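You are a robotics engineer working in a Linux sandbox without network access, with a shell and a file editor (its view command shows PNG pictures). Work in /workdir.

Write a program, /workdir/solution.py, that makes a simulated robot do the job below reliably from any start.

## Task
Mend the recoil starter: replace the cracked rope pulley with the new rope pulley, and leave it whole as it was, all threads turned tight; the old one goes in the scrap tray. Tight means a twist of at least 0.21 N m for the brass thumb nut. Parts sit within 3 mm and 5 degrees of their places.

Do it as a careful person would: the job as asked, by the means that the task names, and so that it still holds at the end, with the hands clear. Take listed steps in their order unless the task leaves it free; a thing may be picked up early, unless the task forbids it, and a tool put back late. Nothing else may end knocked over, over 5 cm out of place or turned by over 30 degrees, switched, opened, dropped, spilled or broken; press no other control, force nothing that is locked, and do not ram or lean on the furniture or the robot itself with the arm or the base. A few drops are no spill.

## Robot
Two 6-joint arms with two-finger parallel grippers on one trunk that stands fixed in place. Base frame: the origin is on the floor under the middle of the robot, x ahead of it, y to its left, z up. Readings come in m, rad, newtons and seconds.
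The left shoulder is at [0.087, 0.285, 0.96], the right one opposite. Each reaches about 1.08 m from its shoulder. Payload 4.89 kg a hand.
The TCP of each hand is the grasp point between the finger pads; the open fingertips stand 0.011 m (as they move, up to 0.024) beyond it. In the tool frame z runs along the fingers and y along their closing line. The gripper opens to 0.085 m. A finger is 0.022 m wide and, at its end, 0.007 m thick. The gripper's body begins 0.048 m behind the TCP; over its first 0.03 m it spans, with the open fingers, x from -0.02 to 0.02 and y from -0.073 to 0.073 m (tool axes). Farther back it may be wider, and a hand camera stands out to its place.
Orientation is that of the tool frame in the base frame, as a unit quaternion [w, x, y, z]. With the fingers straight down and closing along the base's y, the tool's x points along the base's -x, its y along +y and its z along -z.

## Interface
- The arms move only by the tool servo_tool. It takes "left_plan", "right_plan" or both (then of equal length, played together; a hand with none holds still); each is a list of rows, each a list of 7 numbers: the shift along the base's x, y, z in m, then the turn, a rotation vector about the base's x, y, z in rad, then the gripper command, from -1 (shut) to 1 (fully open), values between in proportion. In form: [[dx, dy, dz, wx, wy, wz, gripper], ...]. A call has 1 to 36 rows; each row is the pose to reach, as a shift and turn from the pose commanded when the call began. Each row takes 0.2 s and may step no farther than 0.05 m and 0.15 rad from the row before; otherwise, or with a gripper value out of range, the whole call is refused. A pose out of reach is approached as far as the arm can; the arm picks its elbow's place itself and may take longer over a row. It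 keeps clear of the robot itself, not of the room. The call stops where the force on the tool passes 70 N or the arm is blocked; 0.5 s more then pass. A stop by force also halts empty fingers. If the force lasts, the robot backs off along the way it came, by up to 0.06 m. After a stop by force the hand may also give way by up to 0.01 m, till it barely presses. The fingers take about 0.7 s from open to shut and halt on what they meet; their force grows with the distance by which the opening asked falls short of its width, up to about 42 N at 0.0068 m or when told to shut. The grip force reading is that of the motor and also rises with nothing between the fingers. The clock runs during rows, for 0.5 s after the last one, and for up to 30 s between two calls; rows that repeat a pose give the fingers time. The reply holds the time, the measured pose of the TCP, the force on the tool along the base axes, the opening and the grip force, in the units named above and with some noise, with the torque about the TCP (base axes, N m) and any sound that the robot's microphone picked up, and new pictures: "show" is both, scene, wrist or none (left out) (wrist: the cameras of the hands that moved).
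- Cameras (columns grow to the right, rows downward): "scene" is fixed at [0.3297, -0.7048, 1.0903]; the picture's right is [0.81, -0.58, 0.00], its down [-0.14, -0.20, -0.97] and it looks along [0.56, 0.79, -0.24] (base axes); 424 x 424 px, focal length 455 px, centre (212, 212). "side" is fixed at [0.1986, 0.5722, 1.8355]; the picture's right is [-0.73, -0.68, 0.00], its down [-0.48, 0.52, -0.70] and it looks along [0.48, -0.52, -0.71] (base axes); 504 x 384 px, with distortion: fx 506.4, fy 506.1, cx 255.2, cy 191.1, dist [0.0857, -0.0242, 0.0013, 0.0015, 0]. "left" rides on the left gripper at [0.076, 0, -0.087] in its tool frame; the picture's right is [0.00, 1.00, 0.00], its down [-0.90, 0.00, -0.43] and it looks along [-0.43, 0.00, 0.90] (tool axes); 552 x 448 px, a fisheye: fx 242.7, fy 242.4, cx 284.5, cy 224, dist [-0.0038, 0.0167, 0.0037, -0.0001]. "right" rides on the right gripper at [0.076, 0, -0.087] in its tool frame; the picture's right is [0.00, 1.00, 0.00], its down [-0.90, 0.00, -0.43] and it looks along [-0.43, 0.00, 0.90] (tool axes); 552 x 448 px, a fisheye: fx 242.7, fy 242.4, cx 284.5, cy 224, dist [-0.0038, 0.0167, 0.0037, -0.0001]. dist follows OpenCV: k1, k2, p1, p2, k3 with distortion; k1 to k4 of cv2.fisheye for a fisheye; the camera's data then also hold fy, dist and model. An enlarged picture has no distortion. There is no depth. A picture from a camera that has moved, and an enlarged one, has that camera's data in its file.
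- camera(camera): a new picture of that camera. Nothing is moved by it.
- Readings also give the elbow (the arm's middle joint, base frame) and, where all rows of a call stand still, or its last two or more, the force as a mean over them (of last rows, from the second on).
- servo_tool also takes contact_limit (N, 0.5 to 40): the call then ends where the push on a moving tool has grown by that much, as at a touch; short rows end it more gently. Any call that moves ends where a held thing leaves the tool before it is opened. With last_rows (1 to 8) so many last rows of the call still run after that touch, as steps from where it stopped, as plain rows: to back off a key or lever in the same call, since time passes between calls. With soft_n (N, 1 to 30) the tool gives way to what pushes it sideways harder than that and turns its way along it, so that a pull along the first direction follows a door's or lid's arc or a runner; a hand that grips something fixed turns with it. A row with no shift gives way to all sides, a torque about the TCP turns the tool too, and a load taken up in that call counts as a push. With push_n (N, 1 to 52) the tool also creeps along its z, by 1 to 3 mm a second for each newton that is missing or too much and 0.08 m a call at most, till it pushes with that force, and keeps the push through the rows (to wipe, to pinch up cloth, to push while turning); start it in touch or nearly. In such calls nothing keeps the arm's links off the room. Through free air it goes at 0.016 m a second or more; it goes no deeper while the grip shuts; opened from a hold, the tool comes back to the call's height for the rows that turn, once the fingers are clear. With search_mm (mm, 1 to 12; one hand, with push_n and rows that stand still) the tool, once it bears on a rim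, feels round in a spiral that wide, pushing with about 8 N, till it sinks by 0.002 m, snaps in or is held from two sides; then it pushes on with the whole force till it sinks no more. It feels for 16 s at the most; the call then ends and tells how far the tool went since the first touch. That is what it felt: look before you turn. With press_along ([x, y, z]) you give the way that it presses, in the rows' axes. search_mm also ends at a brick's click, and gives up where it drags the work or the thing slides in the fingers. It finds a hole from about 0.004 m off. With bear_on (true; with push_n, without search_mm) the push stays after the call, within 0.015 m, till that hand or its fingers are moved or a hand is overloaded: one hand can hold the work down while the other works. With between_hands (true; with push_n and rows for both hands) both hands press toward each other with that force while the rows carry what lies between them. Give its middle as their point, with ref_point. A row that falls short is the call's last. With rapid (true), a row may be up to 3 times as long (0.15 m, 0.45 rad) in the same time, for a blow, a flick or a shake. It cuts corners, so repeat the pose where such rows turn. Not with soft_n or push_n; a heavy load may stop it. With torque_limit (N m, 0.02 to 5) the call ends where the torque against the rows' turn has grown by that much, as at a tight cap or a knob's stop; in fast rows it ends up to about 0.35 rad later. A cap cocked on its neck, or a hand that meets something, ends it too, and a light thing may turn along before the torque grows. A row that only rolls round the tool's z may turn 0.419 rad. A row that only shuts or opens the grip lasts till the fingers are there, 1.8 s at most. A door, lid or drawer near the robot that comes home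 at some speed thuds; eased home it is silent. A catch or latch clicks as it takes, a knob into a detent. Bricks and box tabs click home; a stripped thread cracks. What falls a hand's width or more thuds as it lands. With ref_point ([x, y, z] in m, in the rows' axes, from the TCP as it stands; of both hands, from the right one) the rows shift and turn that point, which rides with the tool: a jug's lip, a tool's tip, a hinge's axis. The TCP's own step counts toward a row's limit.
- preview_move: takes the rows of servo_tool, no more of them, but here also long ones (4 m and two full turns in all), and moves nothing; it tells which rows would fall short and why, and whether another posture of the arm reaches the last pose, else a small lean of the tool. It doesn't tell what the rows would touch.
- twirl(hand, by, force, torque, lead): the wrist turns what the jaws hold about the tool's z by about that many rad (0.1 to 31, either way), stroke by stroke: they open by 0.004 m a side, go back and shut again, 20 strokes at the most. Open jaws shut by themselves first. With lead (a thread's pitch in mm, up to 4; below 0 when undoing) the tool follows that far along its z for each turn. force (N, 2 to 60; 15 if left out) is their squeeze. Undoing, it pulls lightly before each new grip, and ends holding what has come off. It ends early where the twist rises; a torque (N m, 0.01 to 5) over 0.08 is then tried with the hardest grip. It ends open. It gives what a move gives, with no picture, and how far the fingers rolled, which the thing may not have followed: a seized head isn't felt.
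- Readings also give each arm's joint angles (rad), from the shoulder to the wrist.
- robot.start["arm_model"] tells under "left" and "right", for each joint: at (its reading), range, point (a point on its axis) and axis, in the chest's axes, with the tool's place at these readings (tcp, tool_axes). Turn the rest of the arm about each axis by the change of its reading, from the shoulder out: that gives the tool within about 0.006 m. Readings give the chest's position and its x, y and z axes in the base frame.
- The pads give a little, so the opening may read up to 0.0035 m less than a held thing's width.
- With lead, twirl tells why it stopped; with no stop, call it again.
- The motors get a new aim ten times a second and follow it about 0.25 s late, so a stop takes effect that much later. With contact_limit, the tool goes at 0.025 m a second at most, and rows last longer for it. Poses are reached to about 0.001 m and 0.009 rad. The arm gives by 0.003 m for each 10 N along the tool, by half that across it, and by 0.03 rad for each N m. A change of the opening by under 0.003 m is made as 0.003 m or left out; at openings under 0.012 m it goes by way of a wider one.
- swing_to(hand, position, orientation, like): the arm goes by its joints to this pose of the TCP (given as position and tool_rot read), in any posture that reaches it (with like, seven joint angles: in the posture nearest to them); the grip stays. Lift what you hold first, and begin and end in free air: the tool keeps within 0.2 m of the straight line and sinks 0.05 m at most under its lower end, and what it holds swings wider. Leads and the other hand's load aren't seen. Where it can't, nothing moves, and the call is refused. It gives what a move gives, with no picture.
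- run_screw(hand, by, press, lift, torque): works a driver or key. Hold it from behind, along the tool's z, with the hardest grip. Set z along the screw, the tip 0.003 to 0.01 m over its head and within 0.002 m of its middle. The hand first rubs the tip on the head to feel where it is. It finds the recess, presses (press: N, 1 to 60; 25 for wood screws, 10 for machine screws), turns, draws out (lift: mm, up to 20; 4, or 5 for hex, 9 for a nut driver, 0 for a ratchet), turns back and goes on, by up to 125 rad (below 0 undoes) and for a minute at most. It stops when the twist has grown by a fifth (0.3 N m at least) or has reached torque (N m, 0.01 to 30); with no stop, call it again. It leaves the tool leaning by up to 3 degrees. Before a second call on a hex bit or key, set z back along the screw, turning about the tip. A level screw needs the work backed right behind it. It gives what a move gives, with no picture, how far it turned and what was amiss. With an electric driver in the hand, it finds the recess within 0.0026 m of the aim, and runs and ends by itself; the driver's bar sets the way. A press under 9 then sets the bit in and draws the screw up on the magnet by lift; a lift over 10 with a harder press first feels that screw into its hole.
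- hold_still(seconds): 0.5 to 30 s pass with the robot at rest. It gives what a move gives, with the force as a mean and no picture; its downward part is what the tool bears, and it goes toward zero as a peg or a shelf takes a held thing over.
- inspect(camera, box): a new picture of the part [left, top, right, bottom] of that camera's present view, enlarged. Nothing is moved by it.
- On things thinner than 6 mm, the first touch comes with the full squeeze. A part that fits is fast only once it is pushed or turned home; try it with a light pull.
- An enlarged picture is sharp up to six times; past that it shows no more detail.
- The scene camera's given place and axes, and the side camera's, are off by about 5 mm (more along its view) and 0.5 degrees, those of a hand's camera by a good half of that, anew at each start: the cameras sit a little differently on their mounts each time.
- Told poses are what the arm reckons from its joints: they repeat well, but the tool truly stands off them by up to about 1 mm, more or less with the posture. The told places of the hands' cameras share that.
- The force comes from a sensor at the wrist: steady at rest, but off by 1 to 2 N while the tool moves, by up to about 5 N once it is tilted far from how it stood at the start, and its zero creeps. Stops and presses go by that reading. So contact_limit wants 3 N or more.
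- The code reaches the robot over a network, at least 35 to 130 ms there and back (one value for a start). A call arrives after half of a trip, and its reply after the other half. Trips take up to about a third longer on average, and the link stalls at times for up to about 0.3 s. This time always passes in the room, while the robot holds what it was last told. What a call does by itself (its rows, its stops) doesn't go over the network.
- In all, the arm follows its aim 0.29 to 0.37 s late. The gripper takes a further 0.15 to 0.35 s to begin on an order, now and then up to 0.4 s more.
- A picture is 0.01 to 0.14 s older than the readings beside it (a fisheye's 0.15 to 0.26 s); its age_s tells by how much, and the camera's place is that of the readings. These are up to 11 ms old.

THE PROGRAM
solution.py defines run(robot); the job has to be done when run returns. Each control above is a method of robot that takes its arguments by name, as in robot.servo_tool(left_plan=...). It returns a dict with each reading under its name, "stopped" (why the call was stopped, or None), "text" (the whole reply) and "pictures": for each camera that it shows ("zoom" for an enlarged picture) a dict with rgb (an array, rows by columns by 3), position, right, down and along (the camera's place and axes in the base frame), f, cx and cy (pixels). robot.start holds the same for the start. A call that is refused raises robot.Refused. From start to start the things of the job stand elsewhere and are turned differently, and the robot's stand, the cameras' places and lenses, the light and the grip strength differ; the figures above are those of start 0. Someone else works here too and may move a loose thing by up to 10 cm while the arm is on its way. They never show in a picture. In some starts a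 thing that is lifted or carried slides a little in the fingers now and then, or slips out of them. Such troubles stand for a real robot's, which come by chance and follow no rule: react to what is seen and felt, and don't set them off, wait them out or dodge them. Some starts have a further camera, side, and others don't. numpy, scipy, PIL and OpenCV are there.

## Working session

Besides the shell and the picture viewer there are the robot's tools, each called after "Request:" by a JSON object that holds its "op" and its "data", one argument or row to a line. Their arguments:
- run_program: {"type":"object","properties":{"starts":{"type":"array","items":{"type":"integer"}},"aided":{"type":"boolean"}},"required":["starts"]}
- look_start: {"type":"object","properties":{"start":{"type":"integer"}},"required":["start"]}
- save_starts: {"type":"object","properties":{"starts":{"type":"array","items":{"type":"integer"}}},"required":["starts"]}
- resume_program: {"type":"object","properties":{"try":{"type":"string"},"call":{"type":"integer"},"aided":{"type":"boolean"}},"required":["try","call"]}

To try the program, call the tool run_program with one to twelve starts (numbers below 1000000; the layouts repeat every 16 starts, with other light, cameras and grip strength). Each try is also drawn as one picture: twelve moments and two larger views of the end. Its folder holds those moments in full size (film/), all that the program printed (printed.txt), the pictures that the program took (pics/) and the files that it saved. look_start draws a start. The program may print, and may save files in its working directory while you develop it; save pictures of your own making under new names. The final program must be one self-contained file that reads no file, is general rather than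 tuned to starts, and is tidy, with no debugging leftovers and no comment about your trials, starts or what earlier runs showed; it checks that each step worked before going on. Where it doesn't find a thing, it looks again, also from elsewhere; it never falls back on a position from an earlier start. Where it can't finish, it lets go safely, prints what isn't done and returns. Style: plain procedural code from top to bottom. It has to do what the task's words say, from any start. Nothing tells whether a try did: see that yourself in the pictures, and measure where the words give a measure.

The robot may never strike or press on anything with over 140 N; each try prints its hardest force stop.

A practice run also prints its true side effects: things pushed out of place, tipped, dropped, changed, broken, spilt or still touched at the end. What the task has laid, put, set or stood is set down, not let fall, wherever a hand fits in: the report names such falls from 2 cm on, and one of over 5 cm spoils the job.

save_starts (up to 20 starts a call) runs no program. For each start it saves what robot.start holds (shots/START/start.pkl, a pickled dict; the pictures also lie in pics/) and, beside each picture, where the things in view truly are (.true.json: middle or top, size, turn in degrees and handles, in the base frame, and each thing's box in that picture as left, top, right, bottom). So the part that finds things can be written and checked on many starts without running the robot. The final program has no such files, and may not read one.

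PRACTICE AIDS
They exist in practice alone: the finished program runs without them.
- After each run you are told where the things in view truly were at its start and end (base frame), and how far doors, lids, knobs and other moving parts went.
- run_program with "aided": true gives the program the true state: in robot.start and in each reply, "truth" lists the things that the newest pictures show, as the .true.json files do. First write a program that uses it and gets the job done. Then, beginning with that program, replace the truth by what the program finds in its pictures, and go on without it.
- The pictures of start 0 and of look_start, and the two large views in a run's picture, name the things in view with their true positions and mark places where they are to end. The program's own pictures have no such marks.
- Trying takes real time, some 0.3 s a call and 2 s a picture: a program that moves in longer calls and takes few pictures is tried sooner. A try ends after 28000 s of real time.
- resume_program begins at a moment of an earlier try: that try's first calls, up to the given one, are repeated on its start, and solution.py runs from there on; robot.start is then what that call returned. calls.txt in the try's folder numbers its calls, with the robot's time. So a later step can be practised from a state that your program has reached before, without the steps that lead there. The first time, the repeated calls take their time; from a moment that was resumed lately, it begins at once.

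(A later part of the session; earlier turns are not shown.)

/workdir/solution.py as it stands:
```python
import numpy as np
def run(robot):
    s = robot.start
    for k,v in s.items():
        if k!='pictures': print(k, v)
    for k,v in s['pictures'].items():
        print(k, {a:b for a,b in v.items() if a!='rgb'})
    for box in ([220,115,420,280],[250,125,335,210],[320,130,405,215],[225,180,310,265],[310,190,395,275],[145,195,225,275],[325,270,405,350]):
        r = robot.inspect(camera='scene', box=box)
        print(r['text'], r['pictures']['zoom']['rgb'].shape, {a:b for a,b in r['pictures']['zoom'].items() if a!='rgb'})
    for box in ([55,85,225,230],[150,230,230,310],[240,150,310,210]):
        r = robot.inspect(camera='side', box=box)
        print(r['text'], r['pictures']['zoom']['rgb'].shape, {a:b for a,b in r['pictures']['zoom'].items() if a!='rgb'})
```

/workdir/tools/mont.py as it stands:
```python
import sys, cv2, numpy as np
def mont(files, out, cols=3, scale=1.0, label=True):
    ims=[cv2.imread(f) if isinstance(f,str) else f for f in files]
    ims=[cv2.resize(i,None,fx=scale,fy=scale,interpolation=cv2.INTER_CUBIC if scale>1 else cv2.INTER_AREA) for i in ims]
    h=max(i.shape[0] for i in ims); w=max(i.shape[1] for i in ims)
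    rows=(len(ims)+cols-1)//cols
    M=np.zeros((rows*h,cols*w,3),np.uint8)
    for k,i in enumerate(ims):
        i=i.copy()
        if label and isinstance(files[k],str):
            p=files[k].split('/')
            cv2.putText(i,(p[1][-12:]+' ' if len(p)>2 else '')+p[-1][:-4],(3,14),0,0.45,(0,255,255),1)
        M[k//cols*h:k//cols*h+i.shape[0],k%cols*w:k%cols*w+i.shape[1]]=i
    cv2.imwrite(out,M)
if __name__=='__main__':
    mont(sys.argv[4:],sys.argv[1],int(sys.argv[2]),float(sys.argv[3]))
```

View /workdir/tmp/a.png

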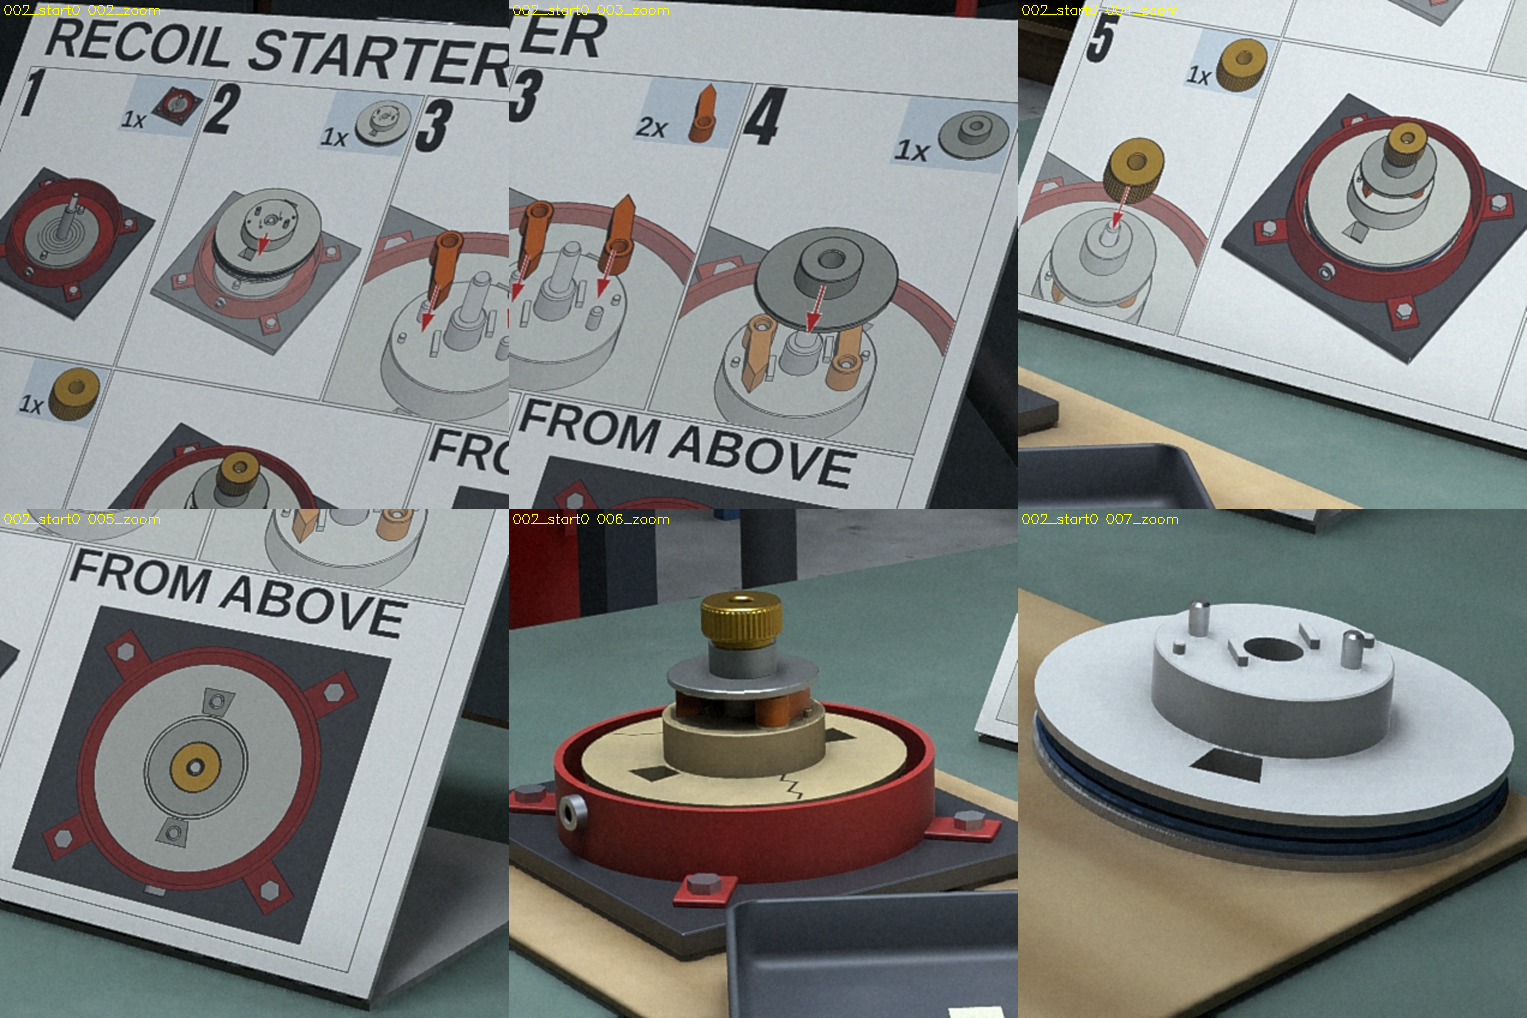

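View /workdir/tmp/b.png

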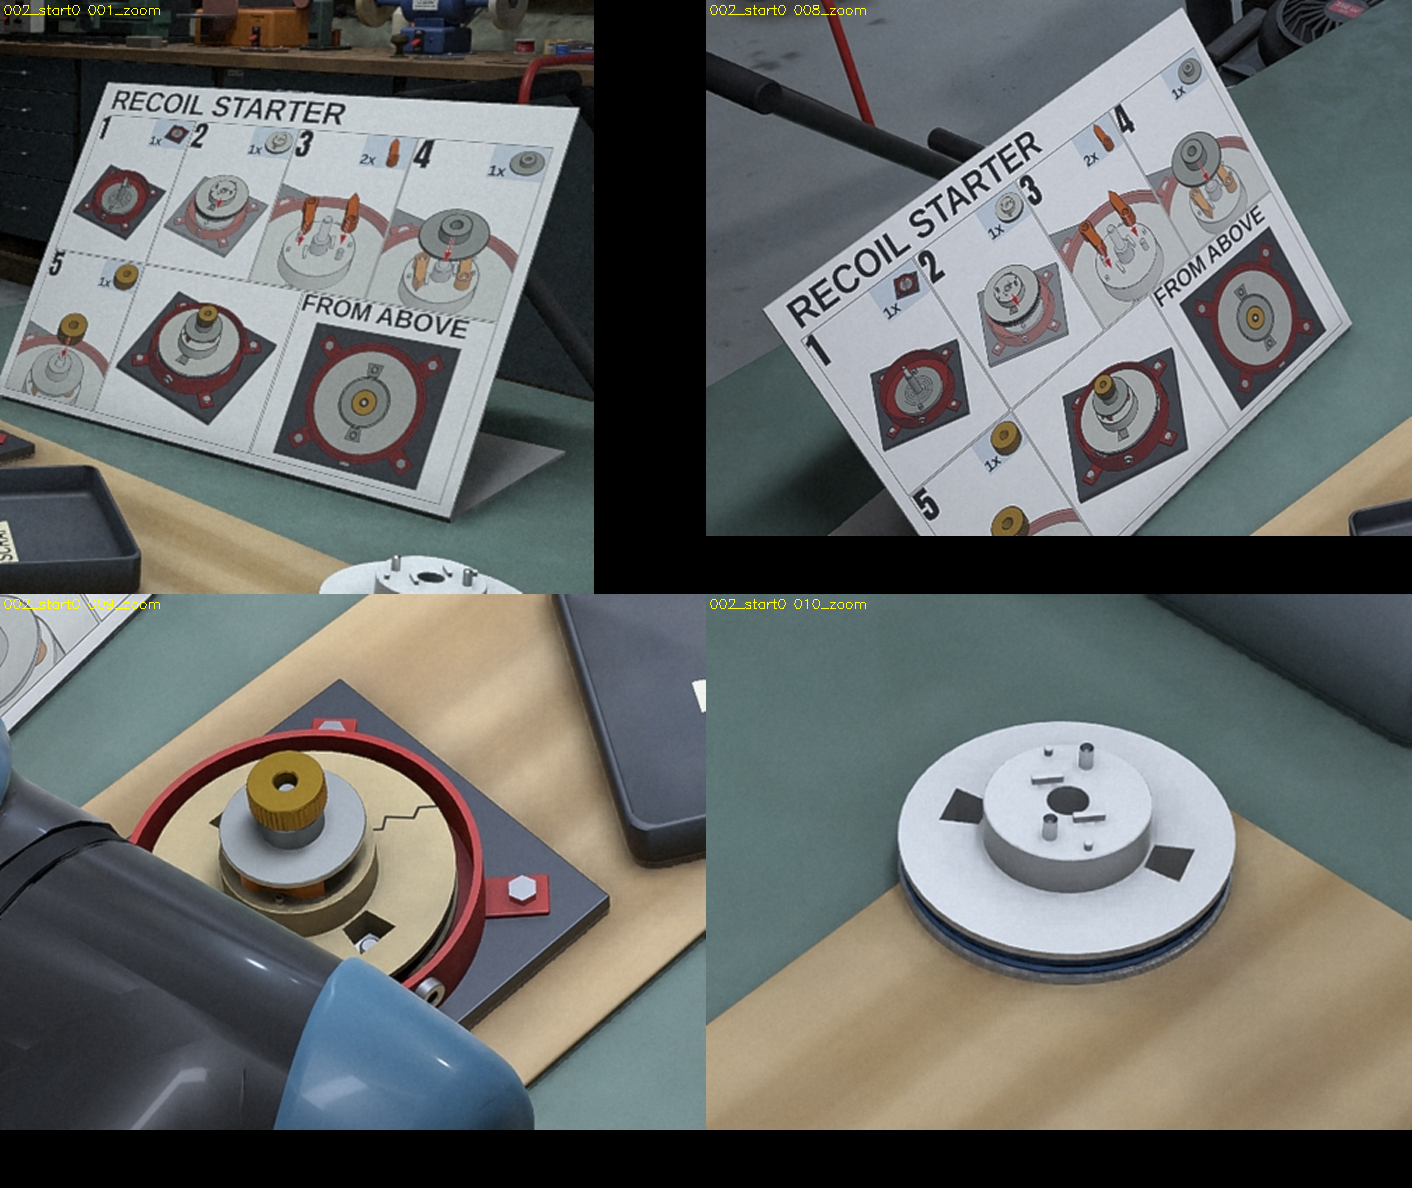

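```bash
cd /workdir; python3 tools/mont.py tmp/a.png 4 0.9 $(for i in $(seq 0 15); do echo shots/$i/pics/000_scene.png; done); python3 tools/mont.py tmp/b.png 4 0.8 $(for i in $(seq 0 15); do echo shots/$i/pics/000_side.png; done); python3 - <<'EOF'
import pickle, json, glob
import numpy as np
for i in range(16):
    s=pickle.load(open(f'shots/{i}/start.pkl','rb'))
    print('---',i, s['left_position'], s['right_position'], s['left_tool_rot'], s['right_tool_rot'], s['chest position'], s['chest axes'][0], list(s['pictures']), s['pictures']['scene']['position'])
    T={}
    for f in glob.glob(f'shots/{i}/pics/*.true.json'):
        for t in json.load(open(f))['things']:
            T[(t['name'],tuple(t.get('centre',t.get('top'))))]=t
    for k,t in sorted(T.items()):
        print('   ',k,t['size'],t['yaw'],t.get('foot_top_z'))
EOF
```

```text
--- 0 [0.6302, 0.3975, 1.0053] [0.5644, -0.2473, 1.0382] [0.0, 0.001, 1.0, 0.0] [0.0, 0.0, 1.0, 0.0] [-0.0001, -0.0, 0.96] [1.0, -0.0004, 0.0] ['scene', 'right', 'left', 'side'] [ 0.3297 -0.7048  1.0903]
    ('brass thumb nut', (0.855, 0.14, 0.83)) [0.028, 0.028, 0.015] -90.0 [0.823, 0.838]
    ('cracked rope pulley', (0.855, 0.14, 0.786)) [0.114, 0.114, 0.04] -90.0 [0.766, 0.806]
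    ('friction plate', (0.855, 0.14, 0.816)) [0.054, 0.054, 0.014] -90.0 [0.809, 0.823]
    ('new rope pulley', (0.928, -0.298, 0.766)) [0.114, 0.114, 0.04] -67.0 [0.746, 0.786]
    ('pawl', (0.846, 0.154, 0.802)) [0.033, 0.012, 0.011] -152.0 [0.797, 0.808]
    ('pawl', (0.864, 0.126, 0.802)) [0.033, 0.012, 0.011] 28.0 [0.797, 0.808]
    ('scrap', (0.806, -0.07, 0.75)) [0.154, 0.144] 59.0 None
    ('scrap tray', (0.806, -0.07, 0.759)) [0.16, 0.15, 0.026] 59.0 [0.746, 0.772]
    ('starter housing', (0.855, 0.14, 0.789)) [0.17, 0.156, 0.086] -90.0 [0.746, 0.832]
--- 1 [0.6558, 0.336, 1.0005] [0.5492, -0.1108, 1.0917] [0.0, 0.0, 1.0, 0.0] [0.0, 0.001, 1.0, 0.001] [-0.0002, 0.0, 0.96] [1.0, -0.0004, 0.0] ['scene', 'right', 'left', 'side'] [ 0.3686 -0.7031  1.0501]
    ('brass thumb nut', (0.855, 0.19, 0.83)) [0.028, 0.028, 0.015] -90.0 [0.823, 0.838]
    ('cracked rope pulley', (0.855, 0.19, 0.786)) [0.114, 0.114, 0.04] -90.0 [0.766, 0.806]
    ('friction plate', (0.855, 0.19, 0.816)) [0.054, 0.054, 0.014] -90.0 [0.809, 0.823]
    ('new rope pulley', (0.81, -0.281, 0.766)) [0.114, 0.114, 0.04] 106.0 [0.746, 0.786]
    ('pawl', (0.846, 0.204, 0.802)) [0.033, 0.012, 0.011] -152.0 [0.797, 0.808]
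    ('pawl', (0.864, 0.176, 0.802)) [0.033, 0.012, 0.011] 28.0 [0.797, 0.808]
    ('scrap', (0.895, -0.051, 0.75)) [0.154, 0.144] 89.0 None
    ('starter housing', (0.855, 0.19, 0.789)) [0.17, 0.156, 0.086] -90.0 [0.746, 0.832]
--- 2 [0.5554, 0.3303, 0.9992] [0.5536, -0.0901, 1.0228] [0.0, 0.001, 1.0, 0.0] [0.001, 0.001, 1.0, 0.001] [0.0001, 0.0002, 0.9598] [1.0, -0.0004, 0.0] ['scene', 'right', 'left', 'side'] [0.4396 0.7788 1.0969]
    ('brass thumb nut', (0.905, 0.29, 0.83)) [0.028, 0.028, 0.015] -90.0 [0.823, 0.838]
    ('cracked rope pulley', (0.905, 0.29, 0.786)) [0.114, 0.114, 0.04] -90.0 [0.766, 0.806]
    ('friction plate', (0.905, 0.29, 0.816)) [0.054, 0.054, 0.014] -90.0 [0.809, 0.823]
    ('new rope pulley', (0.979, -0.174, 0.766)) [0.114, 0.114, 0.04] 176.0 [0.746, 0.786]
    ('pawl', (0.896, 0.304, 0.802)) [0.033, 0.012, 0.011] -152.0 [0.797, 0.808]
    ('pawl', (0.914, 0.276, 0.802)) [0.033, 0.012, 0.011] 28.0 [0.797, 0.808]
    ('scrap', (0.862, 0.081, 0.75)) [0.154, 0.144] -19.0 None
    ('scrap tray', (0.862, 0.081, 0.759)) [0.16, 0.15, 0.026] -19.0 [0.746, 0.772]
    ('starter housing', (0.905, 0.29, 0.789)) [0.17, 0.156, 0.086] -90.0 [0.746, 0.832]
--- 3 [0.4906, 0.2707, 1.085] [0.5239, -0.1991, 1.0534] [0.0, 0.002, 1.0, 0.0] [0.0, 0.001, 1.0, 0.0] [0.0, 0.0003, 0.96] [1.0, -0.0004, 0.0] ['scene', 'right', 'left', 'side'] [ 0.2659 -1.1166  1.2543]
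    ('brass thumb nut', (0.855, 0.19, 0.83)) [0.028, 0.028, 0.015] -90.0 [0.823, 0.838]
    ('cracked rope pulley', (0.855, 0.19, 0.786)) [0.114, 0.114, 0.04] -90.0 [0.766, 0.806]
    ('friction plate', (0.855, 0.19, 0.816)) [0.054, 0.054, 0.014] -90.0 [0.809, 0.823]
    ('new rope pulley', (0.908, -0.258, 0.766)) [0.114, 0.114, 0.04] 51.0 [0.746, 0.786]
    ('scrap', (0.913, -0.035, 0.75)) [0.154, 0.144] 31.0 None
--- 4 [0.6364, 0.3872, 1.0221] [0.558, -0.0611, 1.0266] [0.0, 0.0, 1.0, 0.0] [0.001, 0.001, 1.0, 0.0] [-0.0001, -0.0001, 0.96] [1.0, -0.0004, 0.0] ['scene', 'right', 'left', 'side'] [ 0.2742 -0.9333  1.2472]
    ('brass thumb nut', (0.855, 0.29, 0.83)) [0.028, 0.028, 0.015] -90.0 [0.823, 0.838]
    ('cracked rope pulley', (0.855, 0.29, 0.786)) [0.114, 0.114, 0.04] -90.0 [0.766, 0.806]
    ('friction plate', (0.855, 0.29, 0.816)) [0.054, 0.054, 0.014] -90.0 [0.809, 0.823]
    ('new rope pulley', (0.797, -0.198, 0.766)) [0.114, 0.114, 0.04] -176.0 [0.746, 0.786]
    ('pawl', (0.864, 0.276, 0.802)) [0.033, 0.012, 0.011] 28.0 [0.797, 0.808]
    ('scrap', (0.843, 0.038, 0.75)) [0.154, 0.144] 120.0 None
    ('scrap tray', (0.843, 0.038, 0.759)) [0.16, 0.15, 0.026] 120.0 [0.746, 0.772]
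    ('starter board', (0.855, 0.09, 0.743)) [0.6, 0.22, 0.006] -90.0 [0.74, 0.746]
    ('starter housing', (0.855, 0.29, 0.789)) [0.17, 0.156, 0.086] -90.0 [0.746, 0.832]
--- 5 [0.5874, 0.3437, 1.0433] [0.6382, -0.155, 0.9935] [0.001, 0.0, 1.0, 0.0] [0.0, 0.0, 1.0, 0.001] [0.0002, 0.0001, 0.9599] [1.0, -0.0004, 0.0] ['scene', 'right', 'left', 'side'] [0.1803 0.5512 1.1061]
    ('brass thumb nut', (0.905, 0.24, 0.83)) [0.028, 0.028, 0.015] -90.0 [0.823, 0.838]
    ('cracked rope pulley', (0.905, 0.24, 0.786)) [0.114, 0.114, 0.04] -90.0 [0.766, 0.806]
    ('friction plate', (0.905, 0.24, 0.816)) [0.054, 0.054, 0.014] -90.0 [0.809, 0.823]
    ('new rope pulley', (0.959, -0.152, 0.766)) [0.114, 0.114, 0.04] -162.0 [0.746, 0.786]
    ('pawl', (0.896, 0.254, 0.802)) [0.033, 0.012, 0.011] -152.0 [0.797, 0.808]
    ('pawl', (0.914, 0.226, 0.802)) [0.033, 0.012, 0.011] 28.0 [0.797, 0.808]
    ('scrap', (0.848, 0.048, 0.75)) [0.154, 0.144] -12.0 None
    ('scrap tray', (0.848, 0.048, 0.759)) [0.16, 0.15, 0.026] -12.0 [0.746, 0.772]
    ('starter board', (0.905, 0.04, 0.743)) [0.6, 0.22, 0.006] -90.0 [0.74, 0.746]
    ('starter housing', (0.905, 0.24, 0.789)) [0.17, 0.156, 0.086] -90.0 [0.746, 0.832]
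--- 6 [0.5523, 0.4422, 1.057] [0.6036, -0.129, 1.038] [0.0, 0.0, 1.0, 0.0] [0.001, 0.001, 1.0, 0.0] [0.0001, 0.0, 0.9599] [1.0, -0.0004, 0.0] ['scene', 'right', 'left', 'side'] [ 0.3063 -0.6387  1.0909]
    ('brass thumb nut', (0.905, 0.24, 0.83)) [0.028, 0.028, 0.015] -90.0 [0.823, 0.838]
    ('cracked rope pulley', (0.905, 0.24, 0.786)) [0.114, 0.114, 0.04] -90.0 [0.766, 0.806]
    ('friction plate', (0.905, 0.24, 0.816)) [0.054, 0.054, 0.014] -90.0 [0.809, 0.823]
    ('new rope pulley', (0.81, -0.191, 0.766)) [0.114, 0.114, 0.04] 165.0 [0.746, 0.786]
    ('pawl', (0.896, 0.254, 0.802)) [0.033, 0.012, 0.011] -152.0 [0.797, 0.808]
    ('pawl', (0.914, 0.226, 0.802)) [0.033, 0.012, 0.011] 28.0 [0.797, 0.808]
    ('scrap', (0.865, 0.031, 0.75)) [0.154, 0.144] -179.0 None
    ('scrap tray', (0.865, 0.031, 0.759)) [0.16, 0.15, 0.026] -179.0 [0.746, 0.772]
--- 7 [0.5711, 0.3452, 1.0581] [0.5494, -0.1116, 1.0967] [0.001, 0.001, 1.0, 0.001] [0.0, 0.002, 1.0, 0.002] [-0.0001, 0.0002, 0.96] [1.0, -0.0004, 0.0] ['scene', 'right', 'left', 'side'] [ 0.3364 -0.7213  1.131 ]
    ('brass thumb nut', (0.855, 0.19, 0.83)) [0.028, 0.028, 0.015] -90.0 [0.823, 0.838]
    ('cracked rope pulley', (0.855, 0.19, 0.786)) [0.114, 0.114, 0.04] -90.0 [0.766, 0.806]
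    ('friction plate', (0.855, 0.19, 0.816)) [0.054, 0.054, 0.014] -90.0 [0.809, 0.823]
    ('new rope pulley', (0.924, -0.274, 0.766)) [0.114, 0.114, 0.04] 18.0 [0.746, 0.786]
    ('pawl', (0.846, 0.204, 0.802)) [0.033, 0.012, 0.011] -152.0 [0.797, 0.808]
    ('pawl', (0.864, 0.176, 0.802)) [0.033, 0.012, 0.011] 28.0 [0.797, 0.808]
    ('scrap', (0.942, -0.035, 0.75)) [0.154, 0.144] -90.0 None
    ('starter housing', (0.855, 0.19, 0.789)) [0.17, 0.156, 0.086] -90.0 [0.746, 0.832]
--- 8 [0.5268, 0.2896, 1.1019] [0.5404, -0.1476, 1.0561] [0.0, 0.0, 1.0, 0.0] [0.0, 0.001, 1.0, 0.0] [0.0001, -0.0002, 0.9601] [1.0, -0.0004, 0.0] ['scene', 'right', 'left', 'side'] [0.1419 0.9893 1.2546]
    ('brass thumb nut', (0.855, 0.24, 0.83)) [0.028, 0.028, 0.015] -90.0 [0.823, 0.838]
    ('cracked rope pulley', (0.855, 0.24, 0.786)) [0.114, 0.114, 0.04] -90.0 [0.766, 0.806]
    ('friction plate', (0.855, 0.24, 0.816)) [0.054, 0.054, 0.014] -90.0 [0.809, 0.823]
    ('new rope pulley', (0.784, -0.172, 0.766)) [0.114, 0.114, 0.04] 136.0 [0.746, 0.786]
    ('pawl', (0.846, 0.254, 0.802)) [0.033, 0.012, 0.011] -152.0 [0.797, 0.808]
    ('scrap', (0.779, 0.031, 0.75)) [0.154, 0.144] -147.0 None
    ('scrap tray', (0.779, 0.031, 0.759)) [0.16, 0.15, 0.026] -147.0 [0.746, 0.772]
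--- 9 [0.5759, 0.3057, 0.9939] [0.6581, -0.1809, 1.0304] [0.0, 0.0, 1.0, 0.0] [0.0, 0.0, 1.0, 0.0] [0.0001, -0.0, 0.96] [1.0, -0.0004, 0.0] ['scene', 'right', 'left', 'side'] [ 0.551  -0.8297  1.0854]
    ('brass thumb nut', (0.855, 0.14, 0.83)) [0.028, 0.028, 0.015] -90.0 [0.823, 0.838]
    ('cracked rope pulley', (0.855, 0.14, 0.786)) [0.114, 0.114, 0.04] -90.0 [0.766, 0.806]
    ('friction plate', (0.855, 0.14, 0.816)) [0.054, 0.054, 0.014] -90.0 [0.809, 0.823]
    ('new rope pulley', (0.82, -0.293, 0.766)) [0.114, 0.114, 0.04] -119.0 [0.746, 0.786]
    ('pawl', (0.864, 0.126, 0.802)) [0.033, 0.012, 0.011] 28.0 [0.797, 0.808]
    ('scrap', (0.779, -0.093, 0.75)) [0.154, 0.144] -99.0 None
    ('scrap tray', (0.779, -0.093, 0.759)) [0.16, 0.15, 0.026] -99.0 [0.746, 0.772]
    ('starter board', (0.855, -0.06, 0.743)) [0.6, 0.22, 0.006] -90.0 [0.74, 0.746]
    ('starter housing', (0.855, 0.14, 0.789)) [0.17, 0.156, 0.086] -90.0 [0.746, 0.832]
--- 10 [0.5183, 0.3535, 1.0211] [0.6675, -0.1831, 1.0041] [0.002, 0.002, 1.0, 0.001] [0.001, -0.001, 1.0, 0.0] [-0.0001, 0.0, 0.96] [1.0, -0.0004, 0.0] ['scene', 'right', 'left', 'side'] [0.5199 0.845  1.075 ]
    ('brass thumb nut', (0.855, 0.19, 0.83)) [0.028, 0.028, 0.015] -90.0 [0.823, 0.838]
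    ('cracked rope pulley', (0.855, 0.19, 0.786)) [0.114, 0.114, 0.04] -90.0 [0.766, 0.806]
    ('friction plate', (0.855, 0.19, 0.816)) [0.054, 0.054, 0.014] -90.0 [0.809, 0.823]
    ('new rope pulley', (0.801, -0.216, 0.766)) [0.114, 0.114, 0.04] 20.0 [0.746, 0.786]
    ('pawl', (0.846, 0.204, 0.802)) [0.033, 0.012, 0.011] -152.0 [0.797, 0.808]
    ('pawl', (0.864, 0.176, 0.802)) [0.033, 0.012, 0.011] 28.0 [0.797, 0.808]
    ('scrap', (0.865, -0.03, 0.75)) [0.154, 0.144] -90.0 None
    ('scrap tray', (0.865, -0.03, 0.759)) [0.16, 0.15, 0.026] -90.0 [0.746, 0.772]
    ('starter board', (0.855, -0.01, 0.743)) [0.6, 0.22, 0.006] -90.0 [0.74, 0.746]
--- 11 [0.6391, 0.2991, 1.037] [0.544, -0.136, 1.0019] [0.0, 0.0, 1.0, 0.0] [0.0, 0.0, 1.0, 0.0] [0.0001, -0.0002, 0.9599] [1.0, -0.0004, 0.0] ['scene', 'right', 'left', 'side'] [ 0.3361 -1.0601  1.2388]
    ('brass thumb nut', (0.855, 0.19, 0.83)) [0.028, 0.028, 0.015] -90.0 [0.823, 0.838]
    ('cracked rope pulley', (0.855, 0.19, 0.786)) [0.114, 0.114, 0.04] -90.0 [0.766, 0.806]
    ('friction plate', (0.855, 0.19, 0.816)) [0.054, 0.054, 0.014] -90.0 [0.809, 0.823]
    ('new rope pulley', (0.831, -0.273, 0.766)) [0.114, 0.114, 0.04] 120.0 [0.746, 0.786]
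    ('pawl', (0.864, 0.176, 0.802)) [0.033, 0.012, 0.011] 28.0 [0.797, 0.808]
    ('scrap', (0.825, -0.022, 0.75)) [0.154, 0.144] 41.0 None
    ('scrap tray', (0.825, -0.022, 0.759)) [0.16, 0.15, 0.026] 41.0 [0.746, 0.772]
    ('starter board', (0.855, -0.01, 0.743)) [0.6, 0.22, 0.006] -90.0 [0.74, 0.746]
    ('starter housing', (0.855, 0.19, 0.789)) [0.17, 0.156, 0.086] -90.0 [0.746, 0.832]
--- 12 [0.5986, 0.3578, 1.0947] [0.6956, -0.3048, 1.0154] [0.0, 0.001, 1.0, -0.001] [0.0, -0.001, 1.0, 0.001] [-0.0001, 0.0, 0.9601] [1.0, -0.0004, 0.0] ['scene', 'right', 'left', 'side'] [0.3431 0.7472 1.0906]
    ('brass thumb nut', (0.855, 0.14, 0.83)) [0.028, 0.028, 0.015] -90.0 [0.823, 0.838]
    ('cracked rope pulley', (0.855, 0.14, 0.786)) [0.114, 0.114, 0.04] -90.0 [0.766, 0.806]
    ('friction plate', (0.855, 0.14, 0.816)) [0.054, 0.054, 0.014] -90.0 [0.809, 0.823]
    ('new rope pulley', (0.775, -0.293, 0.766)) [0.114, 0.114, 0.04] 93.0 [0.746, 0.786]
    ('pawl', (0.846, 0.154, 0.802)) [0.033, 0.012, 0.011] -152.0 [0.797, 0.808]
    ('pawl', (0.864, 0.126, 0.802)) [0.033, 0.012, 0.011] 28.0 [0.797, 0.808]
    ('scrap', (0.816, -0.094, 0.75)) [0.154, 0.144] -126.0 None
    ('scrap tray', (0.816, -0.094, 0.759)) [0.16, 0.15, 0.026] -126.0 [0.746, 0.772]
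    ('starter board', (0.855, -0.06, 0.743)) [0.6, 0.22, 0.006] -90.0 [0.74, 0.746]
--- 13 [0.633, 0.3025, 0.9975] [0.5755, -0.1747, 1.0206] [0.0, 0.001, 1.0, 0.0] [0.0, 0.001, 1.0, 0.0] [-0.0, 0.0001, 0.96] [1.0, -0.0004, 0.0] ['scene', 'right', 'left', 'side'] [-0.0242 -0.8383  1.1145]
    ('brass thumb nut', (0.855, 0.19, 0.83)) [0.028, 0.028, 0.015] -90.0 [0.823, 0.838]
    ('cracked rope pulley', (0.855, 0.19, 0.786)) [0.114, 0.114, 0.04] -90.0 [0.766, 0.806]
    ('friction plate', (0.855, 0.19, 0.816)) [0.054, 0.054, 0.014] -90.0 [0.809, 0.823]
    ('new rope pulley', (0.798, -0.243, 0.766)) [0.114, 0.114, 0.04] -92.0 [0.746, 0.786]
    ('pawl', (0.846, 0.204, 0.802)) [0.033, 0.012, 0.011] -152.0 [0.797, 0.808]
    ('pawl', (0.864, 0.176, 0.802)) [0.033, 0.012, 0.011] 28.0 [0.797, 0.808]
    ('scrap', (0.866, -0.008, 0.75)) [0.154, 0.144] 99.0 None
    ('scrap tray', (0.866, -0.008, 0.759)) [0.16, 0.15, 0.026] 99.0 [0.746, 0.772]
    ('starter board', (0.855, -0.01, 0.743)) [0.6, 0.22, 0.006] -90.0 [0.74, 0.746]
    ('starter housing', (0.855, 0.19, 0.789)) [0.17, 0.156, 0.086] -90.0 [0.746, 0.832]
--- 14 [0.6545, 0.4575, 1.0931] [0.5942, -0.1762, 1.1018] [0.0, 0.0, 1.0, 0.0] [0.0, 0.001, 1.0, 0.0] [-0.0, 0.0, 0.96] [1.0, -0.0004, 0.0] ['scene', 'right', 'left', 'side'] [ 0.4383 -0.6239  1.1771]
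    ('brass thumb nut', (0.905, 0.24, 0.83)) [0.028, 0.028, 0.015] -90.0 [0.823, 0.838]
    ('cracked rope pulley', (0.905, 0.24, 0.786)) [0.114, 0.114, 0.04] -90.0 [0.766, 0.806]
    ('friction plate', (0.905, 0.24, 0.816)) [0.054, 0.054, 0.014] -90.0 [0.809, 0.823]
    ('new rope pulley', (0.955, -0.165, 0.766)) [0.114, 0.114, 0.04] 108.0 [0.746, 0.786]
    ('pawl', (0.914, 0.226, 0.802)) [0.033, 0.012, 0.011] 28.0 [0.797, 0.808]
    ('scrap', (0.849, 0.009, 0.75)) [0.154, 0.144] -81.0 None
--- 15 [0.5592, 0.2185, 1.0451] [0.5414, -0.1457, 1.0426] [0.0, 0.0, 1.0, 0.0] [0.001, 0.001, 1.0, 0.0] [0.0, -0.0001, 0.96] [1.0, -0.0004, 0.0] ['scene', 'right', 'left', 'side'] [-0.0152 -0.8552  1.3175]
    ('brass thumb nut', (0.905, 0.14, 0.83)) [0.028, 0.028, 0.015] -90.0 [0.823, 0.838]
    ('cracked rope pulley', (0.905, 0.14, 0.786)) [0.114, 0.114, 0.04] -90.0 [0.766, 0.806]
    ('friction plate', (0.905, 0.14, 0.816)) [0.054, 0.054, 0.014] -90.0 [0.809, 0.823]
    ('new rope pulley', (0.954, -0.298, 0.766)) [0.114, 0.114, 0.04] -72.0 [0.746, 0.786]
    ('pawl', (0.896, 0.154, 0.802)) [0.033, 0.012, 0.011] -152.0 [0.797, 0.808]
    ('scrap', (0.969, -0.088, 0.75)) [0.154, 0.144] 74.0 None
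```

View /workdir/tmp/a.png

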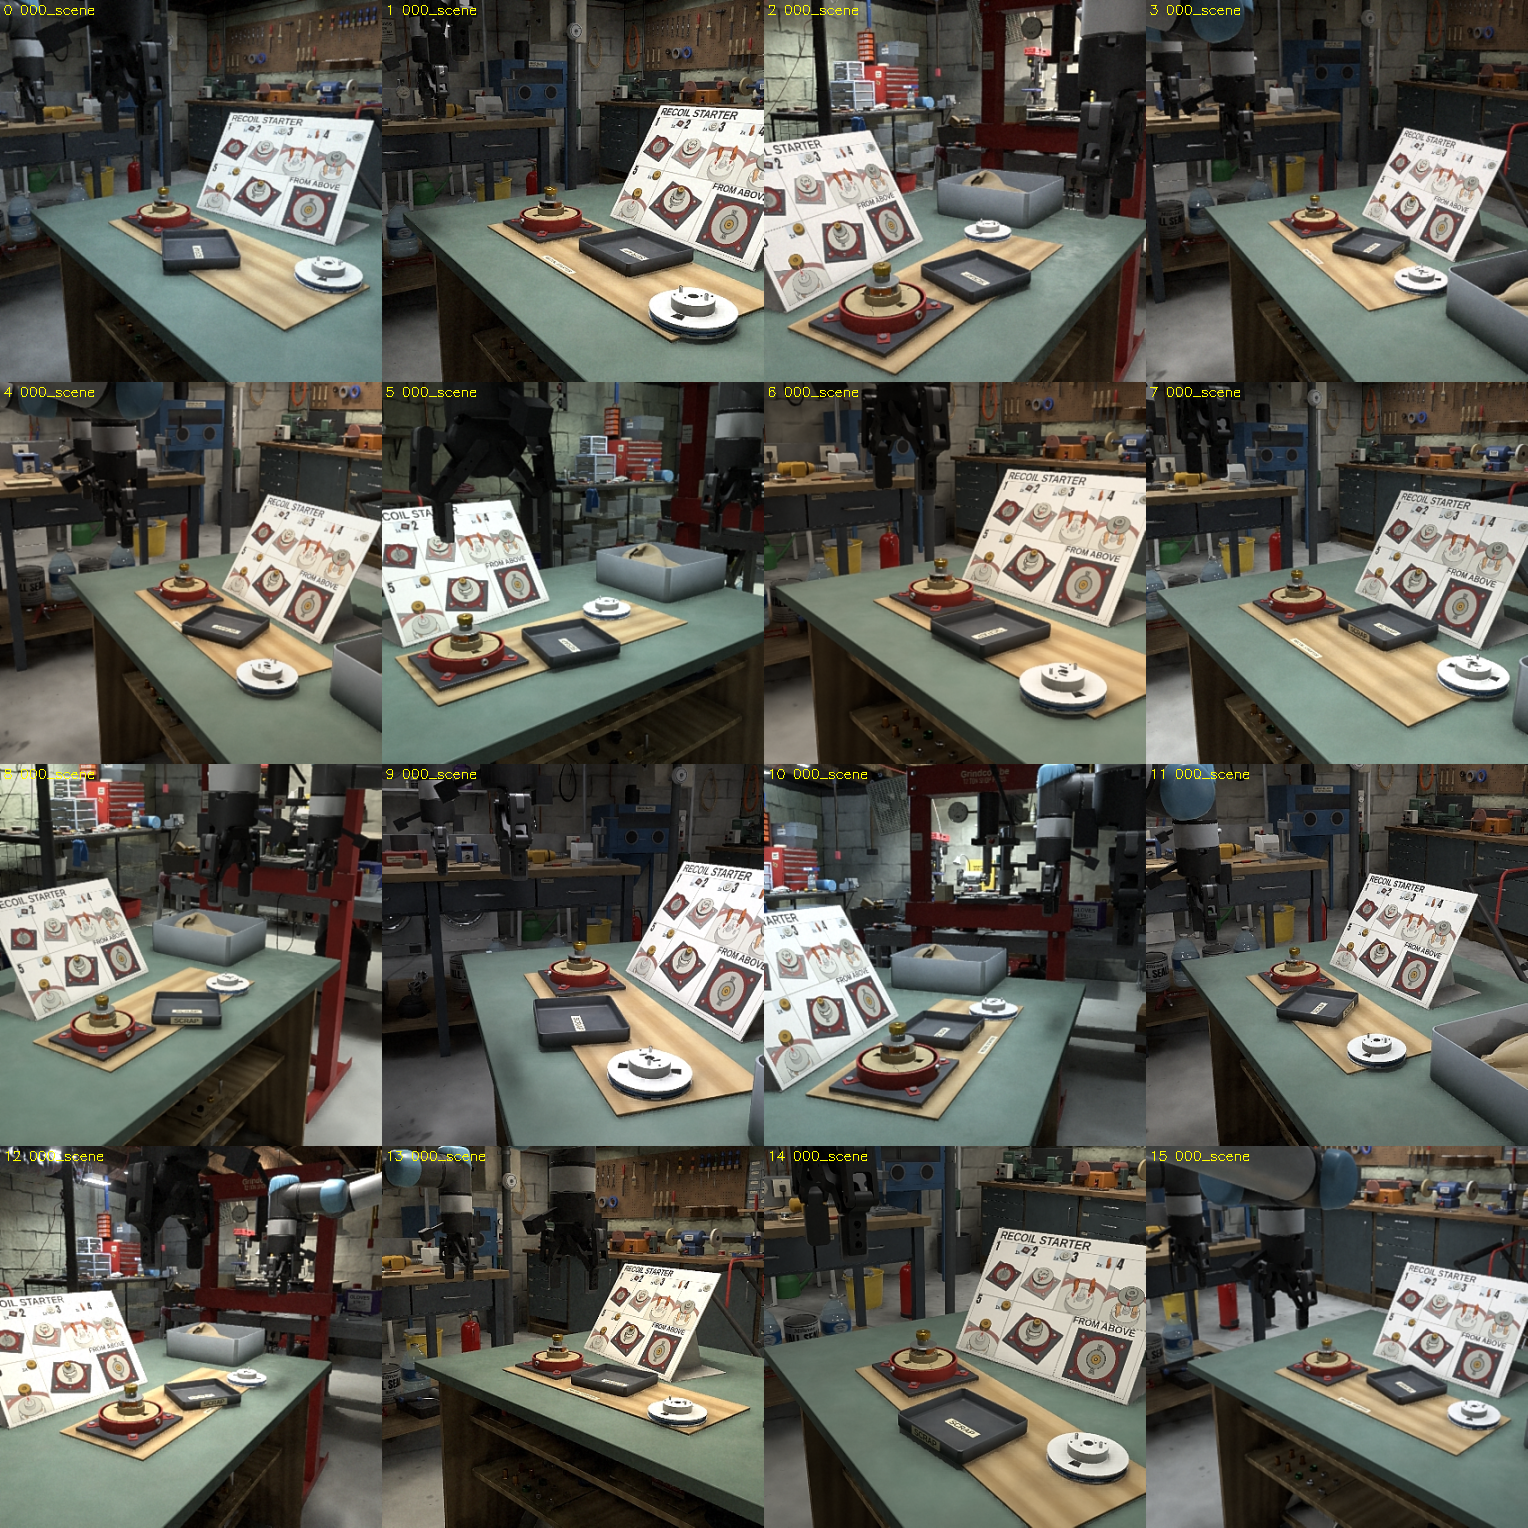

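View /workdir/tmp/b.png

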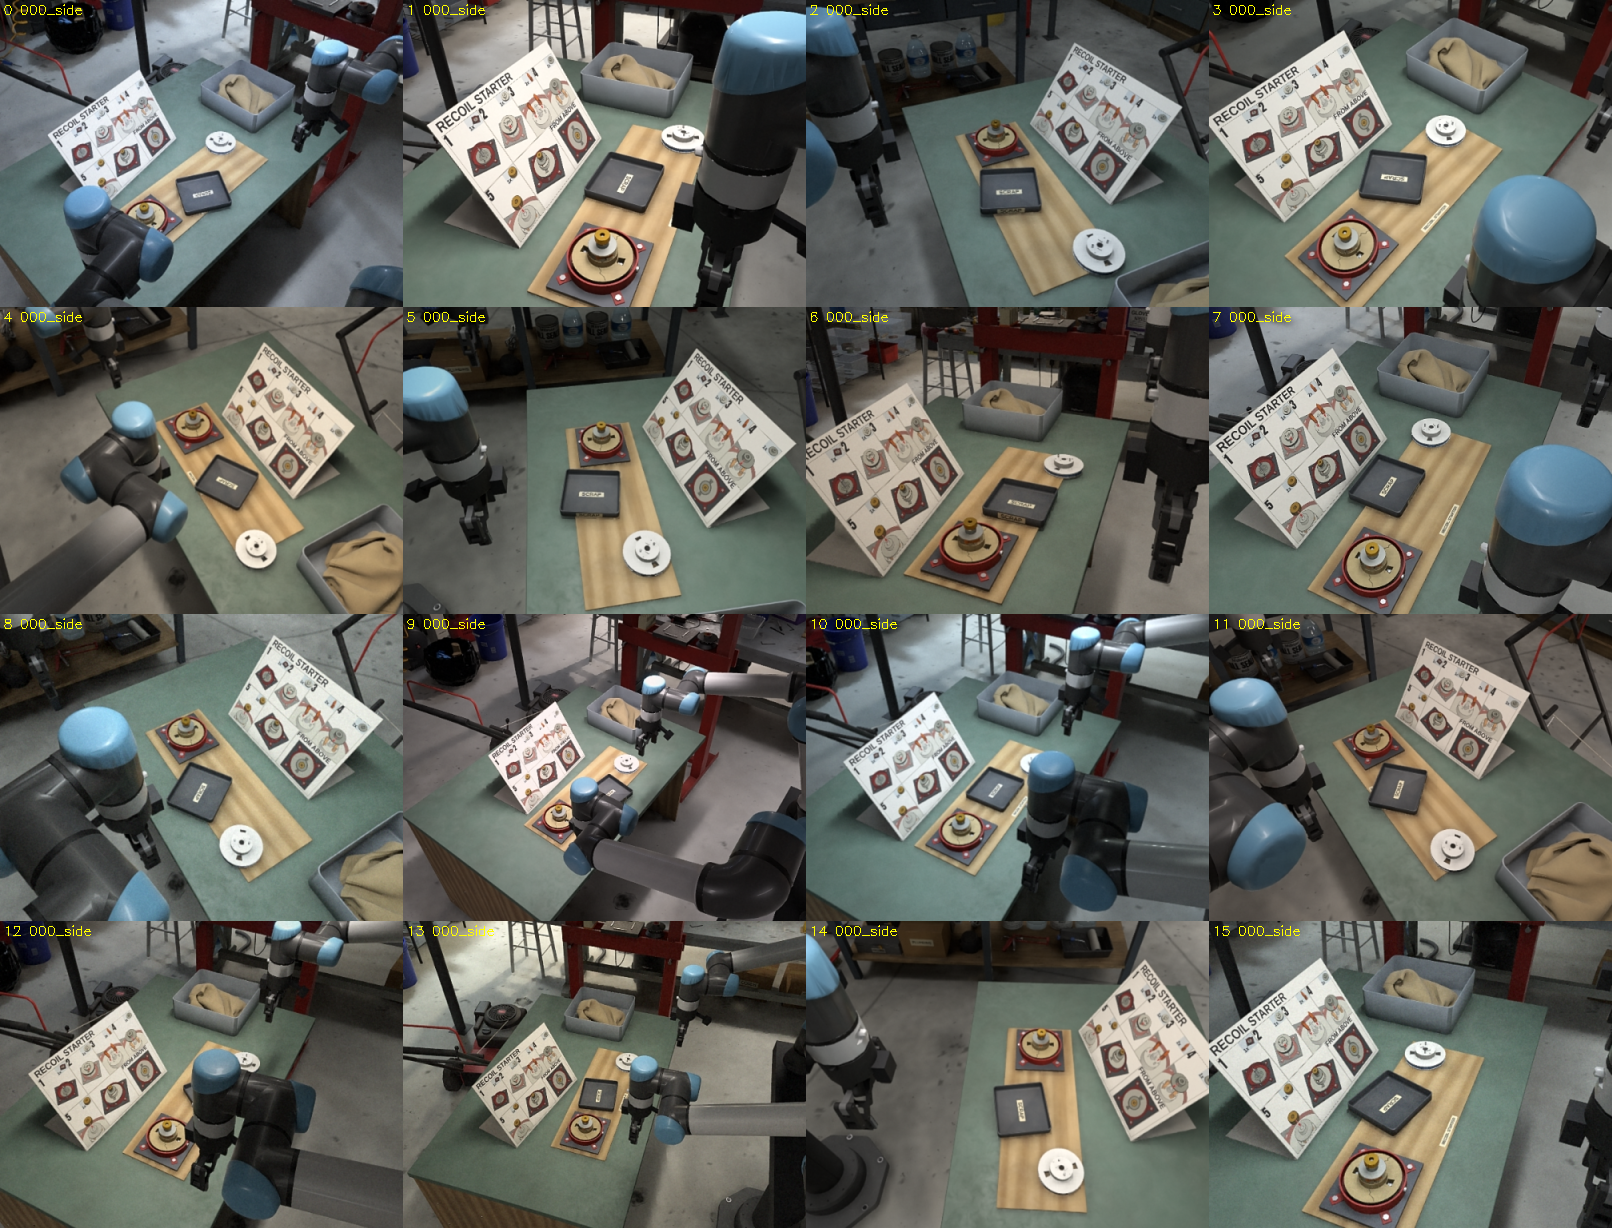

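```bash
cd /workdir; mkdir -p dev; cat > dev/base.py <<'EOF'
import numpy as np, pickle, time
from scipy.spatial.transform import Rotation as Rot
ST = {}
def note(r):
    for k,v in r.items():
        if k not in ('pictures',): ST[k]=v
    return r
def pos(h): return np.array(ST[h+'_position'])
def rot(h):
    w,x,y,z = ST[h+'_tool_rot']; return Rot.from_quat([x,y,z,w])
def down(yaw, tilt=0.0):
    return Rot.from_euler('z',yaw)*Rot.from_euler('y',np.pi+tilt)
CMD={}
GR={'left':1.0,'right':1.0}
def init(robot):
    note(robot.start)
    for h in ('left','right'):
        CMD[h]=(pos(h),rot(h)); GR[h]=min(1,ST[h+'_grip_width']/0.0425-1)
def brief(h):
    return 't=%.1f p=%s yaw=%.2f F=%s T=%s w=%s gf=%s stop=%s'%(ST['time_s'],ST[h+'_position'],np.degrees((rot(h)*down(0).inv()).as_rotvec()[2]),ST[h+'_force'],ST[h+'_ft_torque'],ST[h+'_grip_width'],ST[h+'_gripper_force'],ST['stopped'])
def move(robot,h,p,R=None,g=None,step=0.04,hold=1,**kw):
    p0,R0=CMD[h]
    if R is None: R=R0
    if g is not None: GR[h]=g
    d=np.array(p)-p0; w=(R*R0.inv()).as_rotvec()
    n=int(max(1,np.ceil(np.linalg.norm(d)/step),np.ceil(np.linalg.norm(w)/0.14)))
    n=min(n,36-hold)
    rows=[[*(d*k/n),*(w*k/n),GR[h]] for k in range(1,n+1)]
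    rows+= [rows[-1]]*hold
    r=note(robot.servo_tool(**{h+'_plan':[[float(x) for x in q] for q in rows]},**kw))
    CMD[h]=(np.array(p),R) if not r['stopped'] else (pos(h),rot(h))
    print('move',np.round(p,4),brief(h))
    return r
def grip(robot,h,w):
    GR[h]=float(np.clip(w/0.0425-1,-1,1))
    r=note(robot.servo_tool(**{h+'_plan':[[0,0,0,0,0,0,GR[h]]]*2}))
    print('grip',w,brief(h)); return r
def truth(name):
    return [t for t in ST['truth'] if t['name']==name]
import cv2
def proj(c,P):
    d=np.atleast_2d(P)-c['position']
    q=np.stack([d@c['right'],d@c['down'],d@c['along']],1)
    if c.get('model')=='fisheye':
        r=np.hypot(q[:,0],q[:,1]); th=np.arctan2(r,q[:,2]); k=c['dist']
        td=th*(1+k[0]*th**2+k[1]*th**4+k[2]*th**6+k[3]*th**8)
        s=td/np.maximum(r,1e-9)
        return np.stack([c['cx']+c['f']*q[:,0]*s,c['cy']+c['fy']*q[:,1]*s],1)
    return np.stack([c['cx']+c['f']*q[:,0]/q[:,2],c['cy']+c.get('fy',c['f'])*q[:,1]/q[:,2]],1)
LOG=[]
def handcam(robot,h):
    c=dict(robot.start['pictures'][h]); R=rot(h)
    c['position']=pos(h)+R.apply([0.076,0,-0.087]); c['right']=R.apply([0,1,0]); c['down']=R.apply([-0.9025,0,-0.4306]); c['along']=R.apply([-0.4306,0,0.9025])
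    return c
def zoom(robot,h,P,rad,tag=''):
    c=handcam(robot,h)
    u=proj(c,P)[0]; half=c['f']*rad/np.linalg.norm(np.array(P)-c['position'])
    box=[int(max(0,u[0]-half*1.23)),int(max(0,u[1]-half)),int(min(552,u[0]+half*1.23)),int(min(448,u[1]+half))]
    r=note(robot.inspect(camera=h,box=box)); z=r['pictures']['zoom']
    LOG.append(dict(tag=tag,pic=z,pos=pos(h),quat=ST[h+'_tool_rot'],truth=r.get('truth'),box=box))
    print('zoom',tag,box,r['text'][:200],z['rgb'].shape,z['f'],z['cx'],z['cy'])
    return z
def save(): pickle.dump(LOG,open('log.pkl','wb'))
EOF
cat > dev/e1.py <<'EOF'
def run(robot):
    init(robot)
    print(robot.start.keys()); print(robot.start['arm_model'])
    c=np.array(truth('brass thumb nut')[0]['centre']); n=np.array(truth('new rope pulley')[0]['centre'])
    h='left'
    r=move(robot,h,[c[0],c[1],0.90],down(0),show='wrist'); print(r['text'])
    for yaw in (0,90,180,-90):
        if yaw==-90: move(robot,h,[c[0],c[1],0.90],down(np.radians(45)))
        r=move(robot,h,[c[0],c[1],0.90],down(np.radians(yaw if yaw!=180 else 170)),hold=3,show='wrist'); print(ST['left_joint angles'])
        zoom(robot,h,[c[0],c[1],0.80],0.08,'st%d'%yaw)
        zoom(robot,h,[c[0],c[1],0.815],0.035,'st%dz'%yaw)
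    move(robot,h,[0.6,0.4,1.0],down(0))
    h='right'
    move(robot,h,[n[0],n[1],0.95],down(0))
    for yaw in (0,90):
        r=move(robot,h,[n[0],n[1],0.85],down(np.radians(yaw)),hold=3,show='wrist')
        zoom(robot,h,[n[0],n[1],0.77],0.07,'np%d'%yaw)
        zoom(robot,h,[n[0],n[1],0.778],0.033,'np%dz'%yaw)
    r=move(robot,h,[n[0],n[1]-0.076,0.85],down(np.radians(-90)),hold=3,show='wrist')
    zoom(robot,h,[n[0],n[1],0.77],0.07,'nptop')
    save()
EOF
cat dev/base.py dev/e1.py > solution.py
```

```text
(no output)
```

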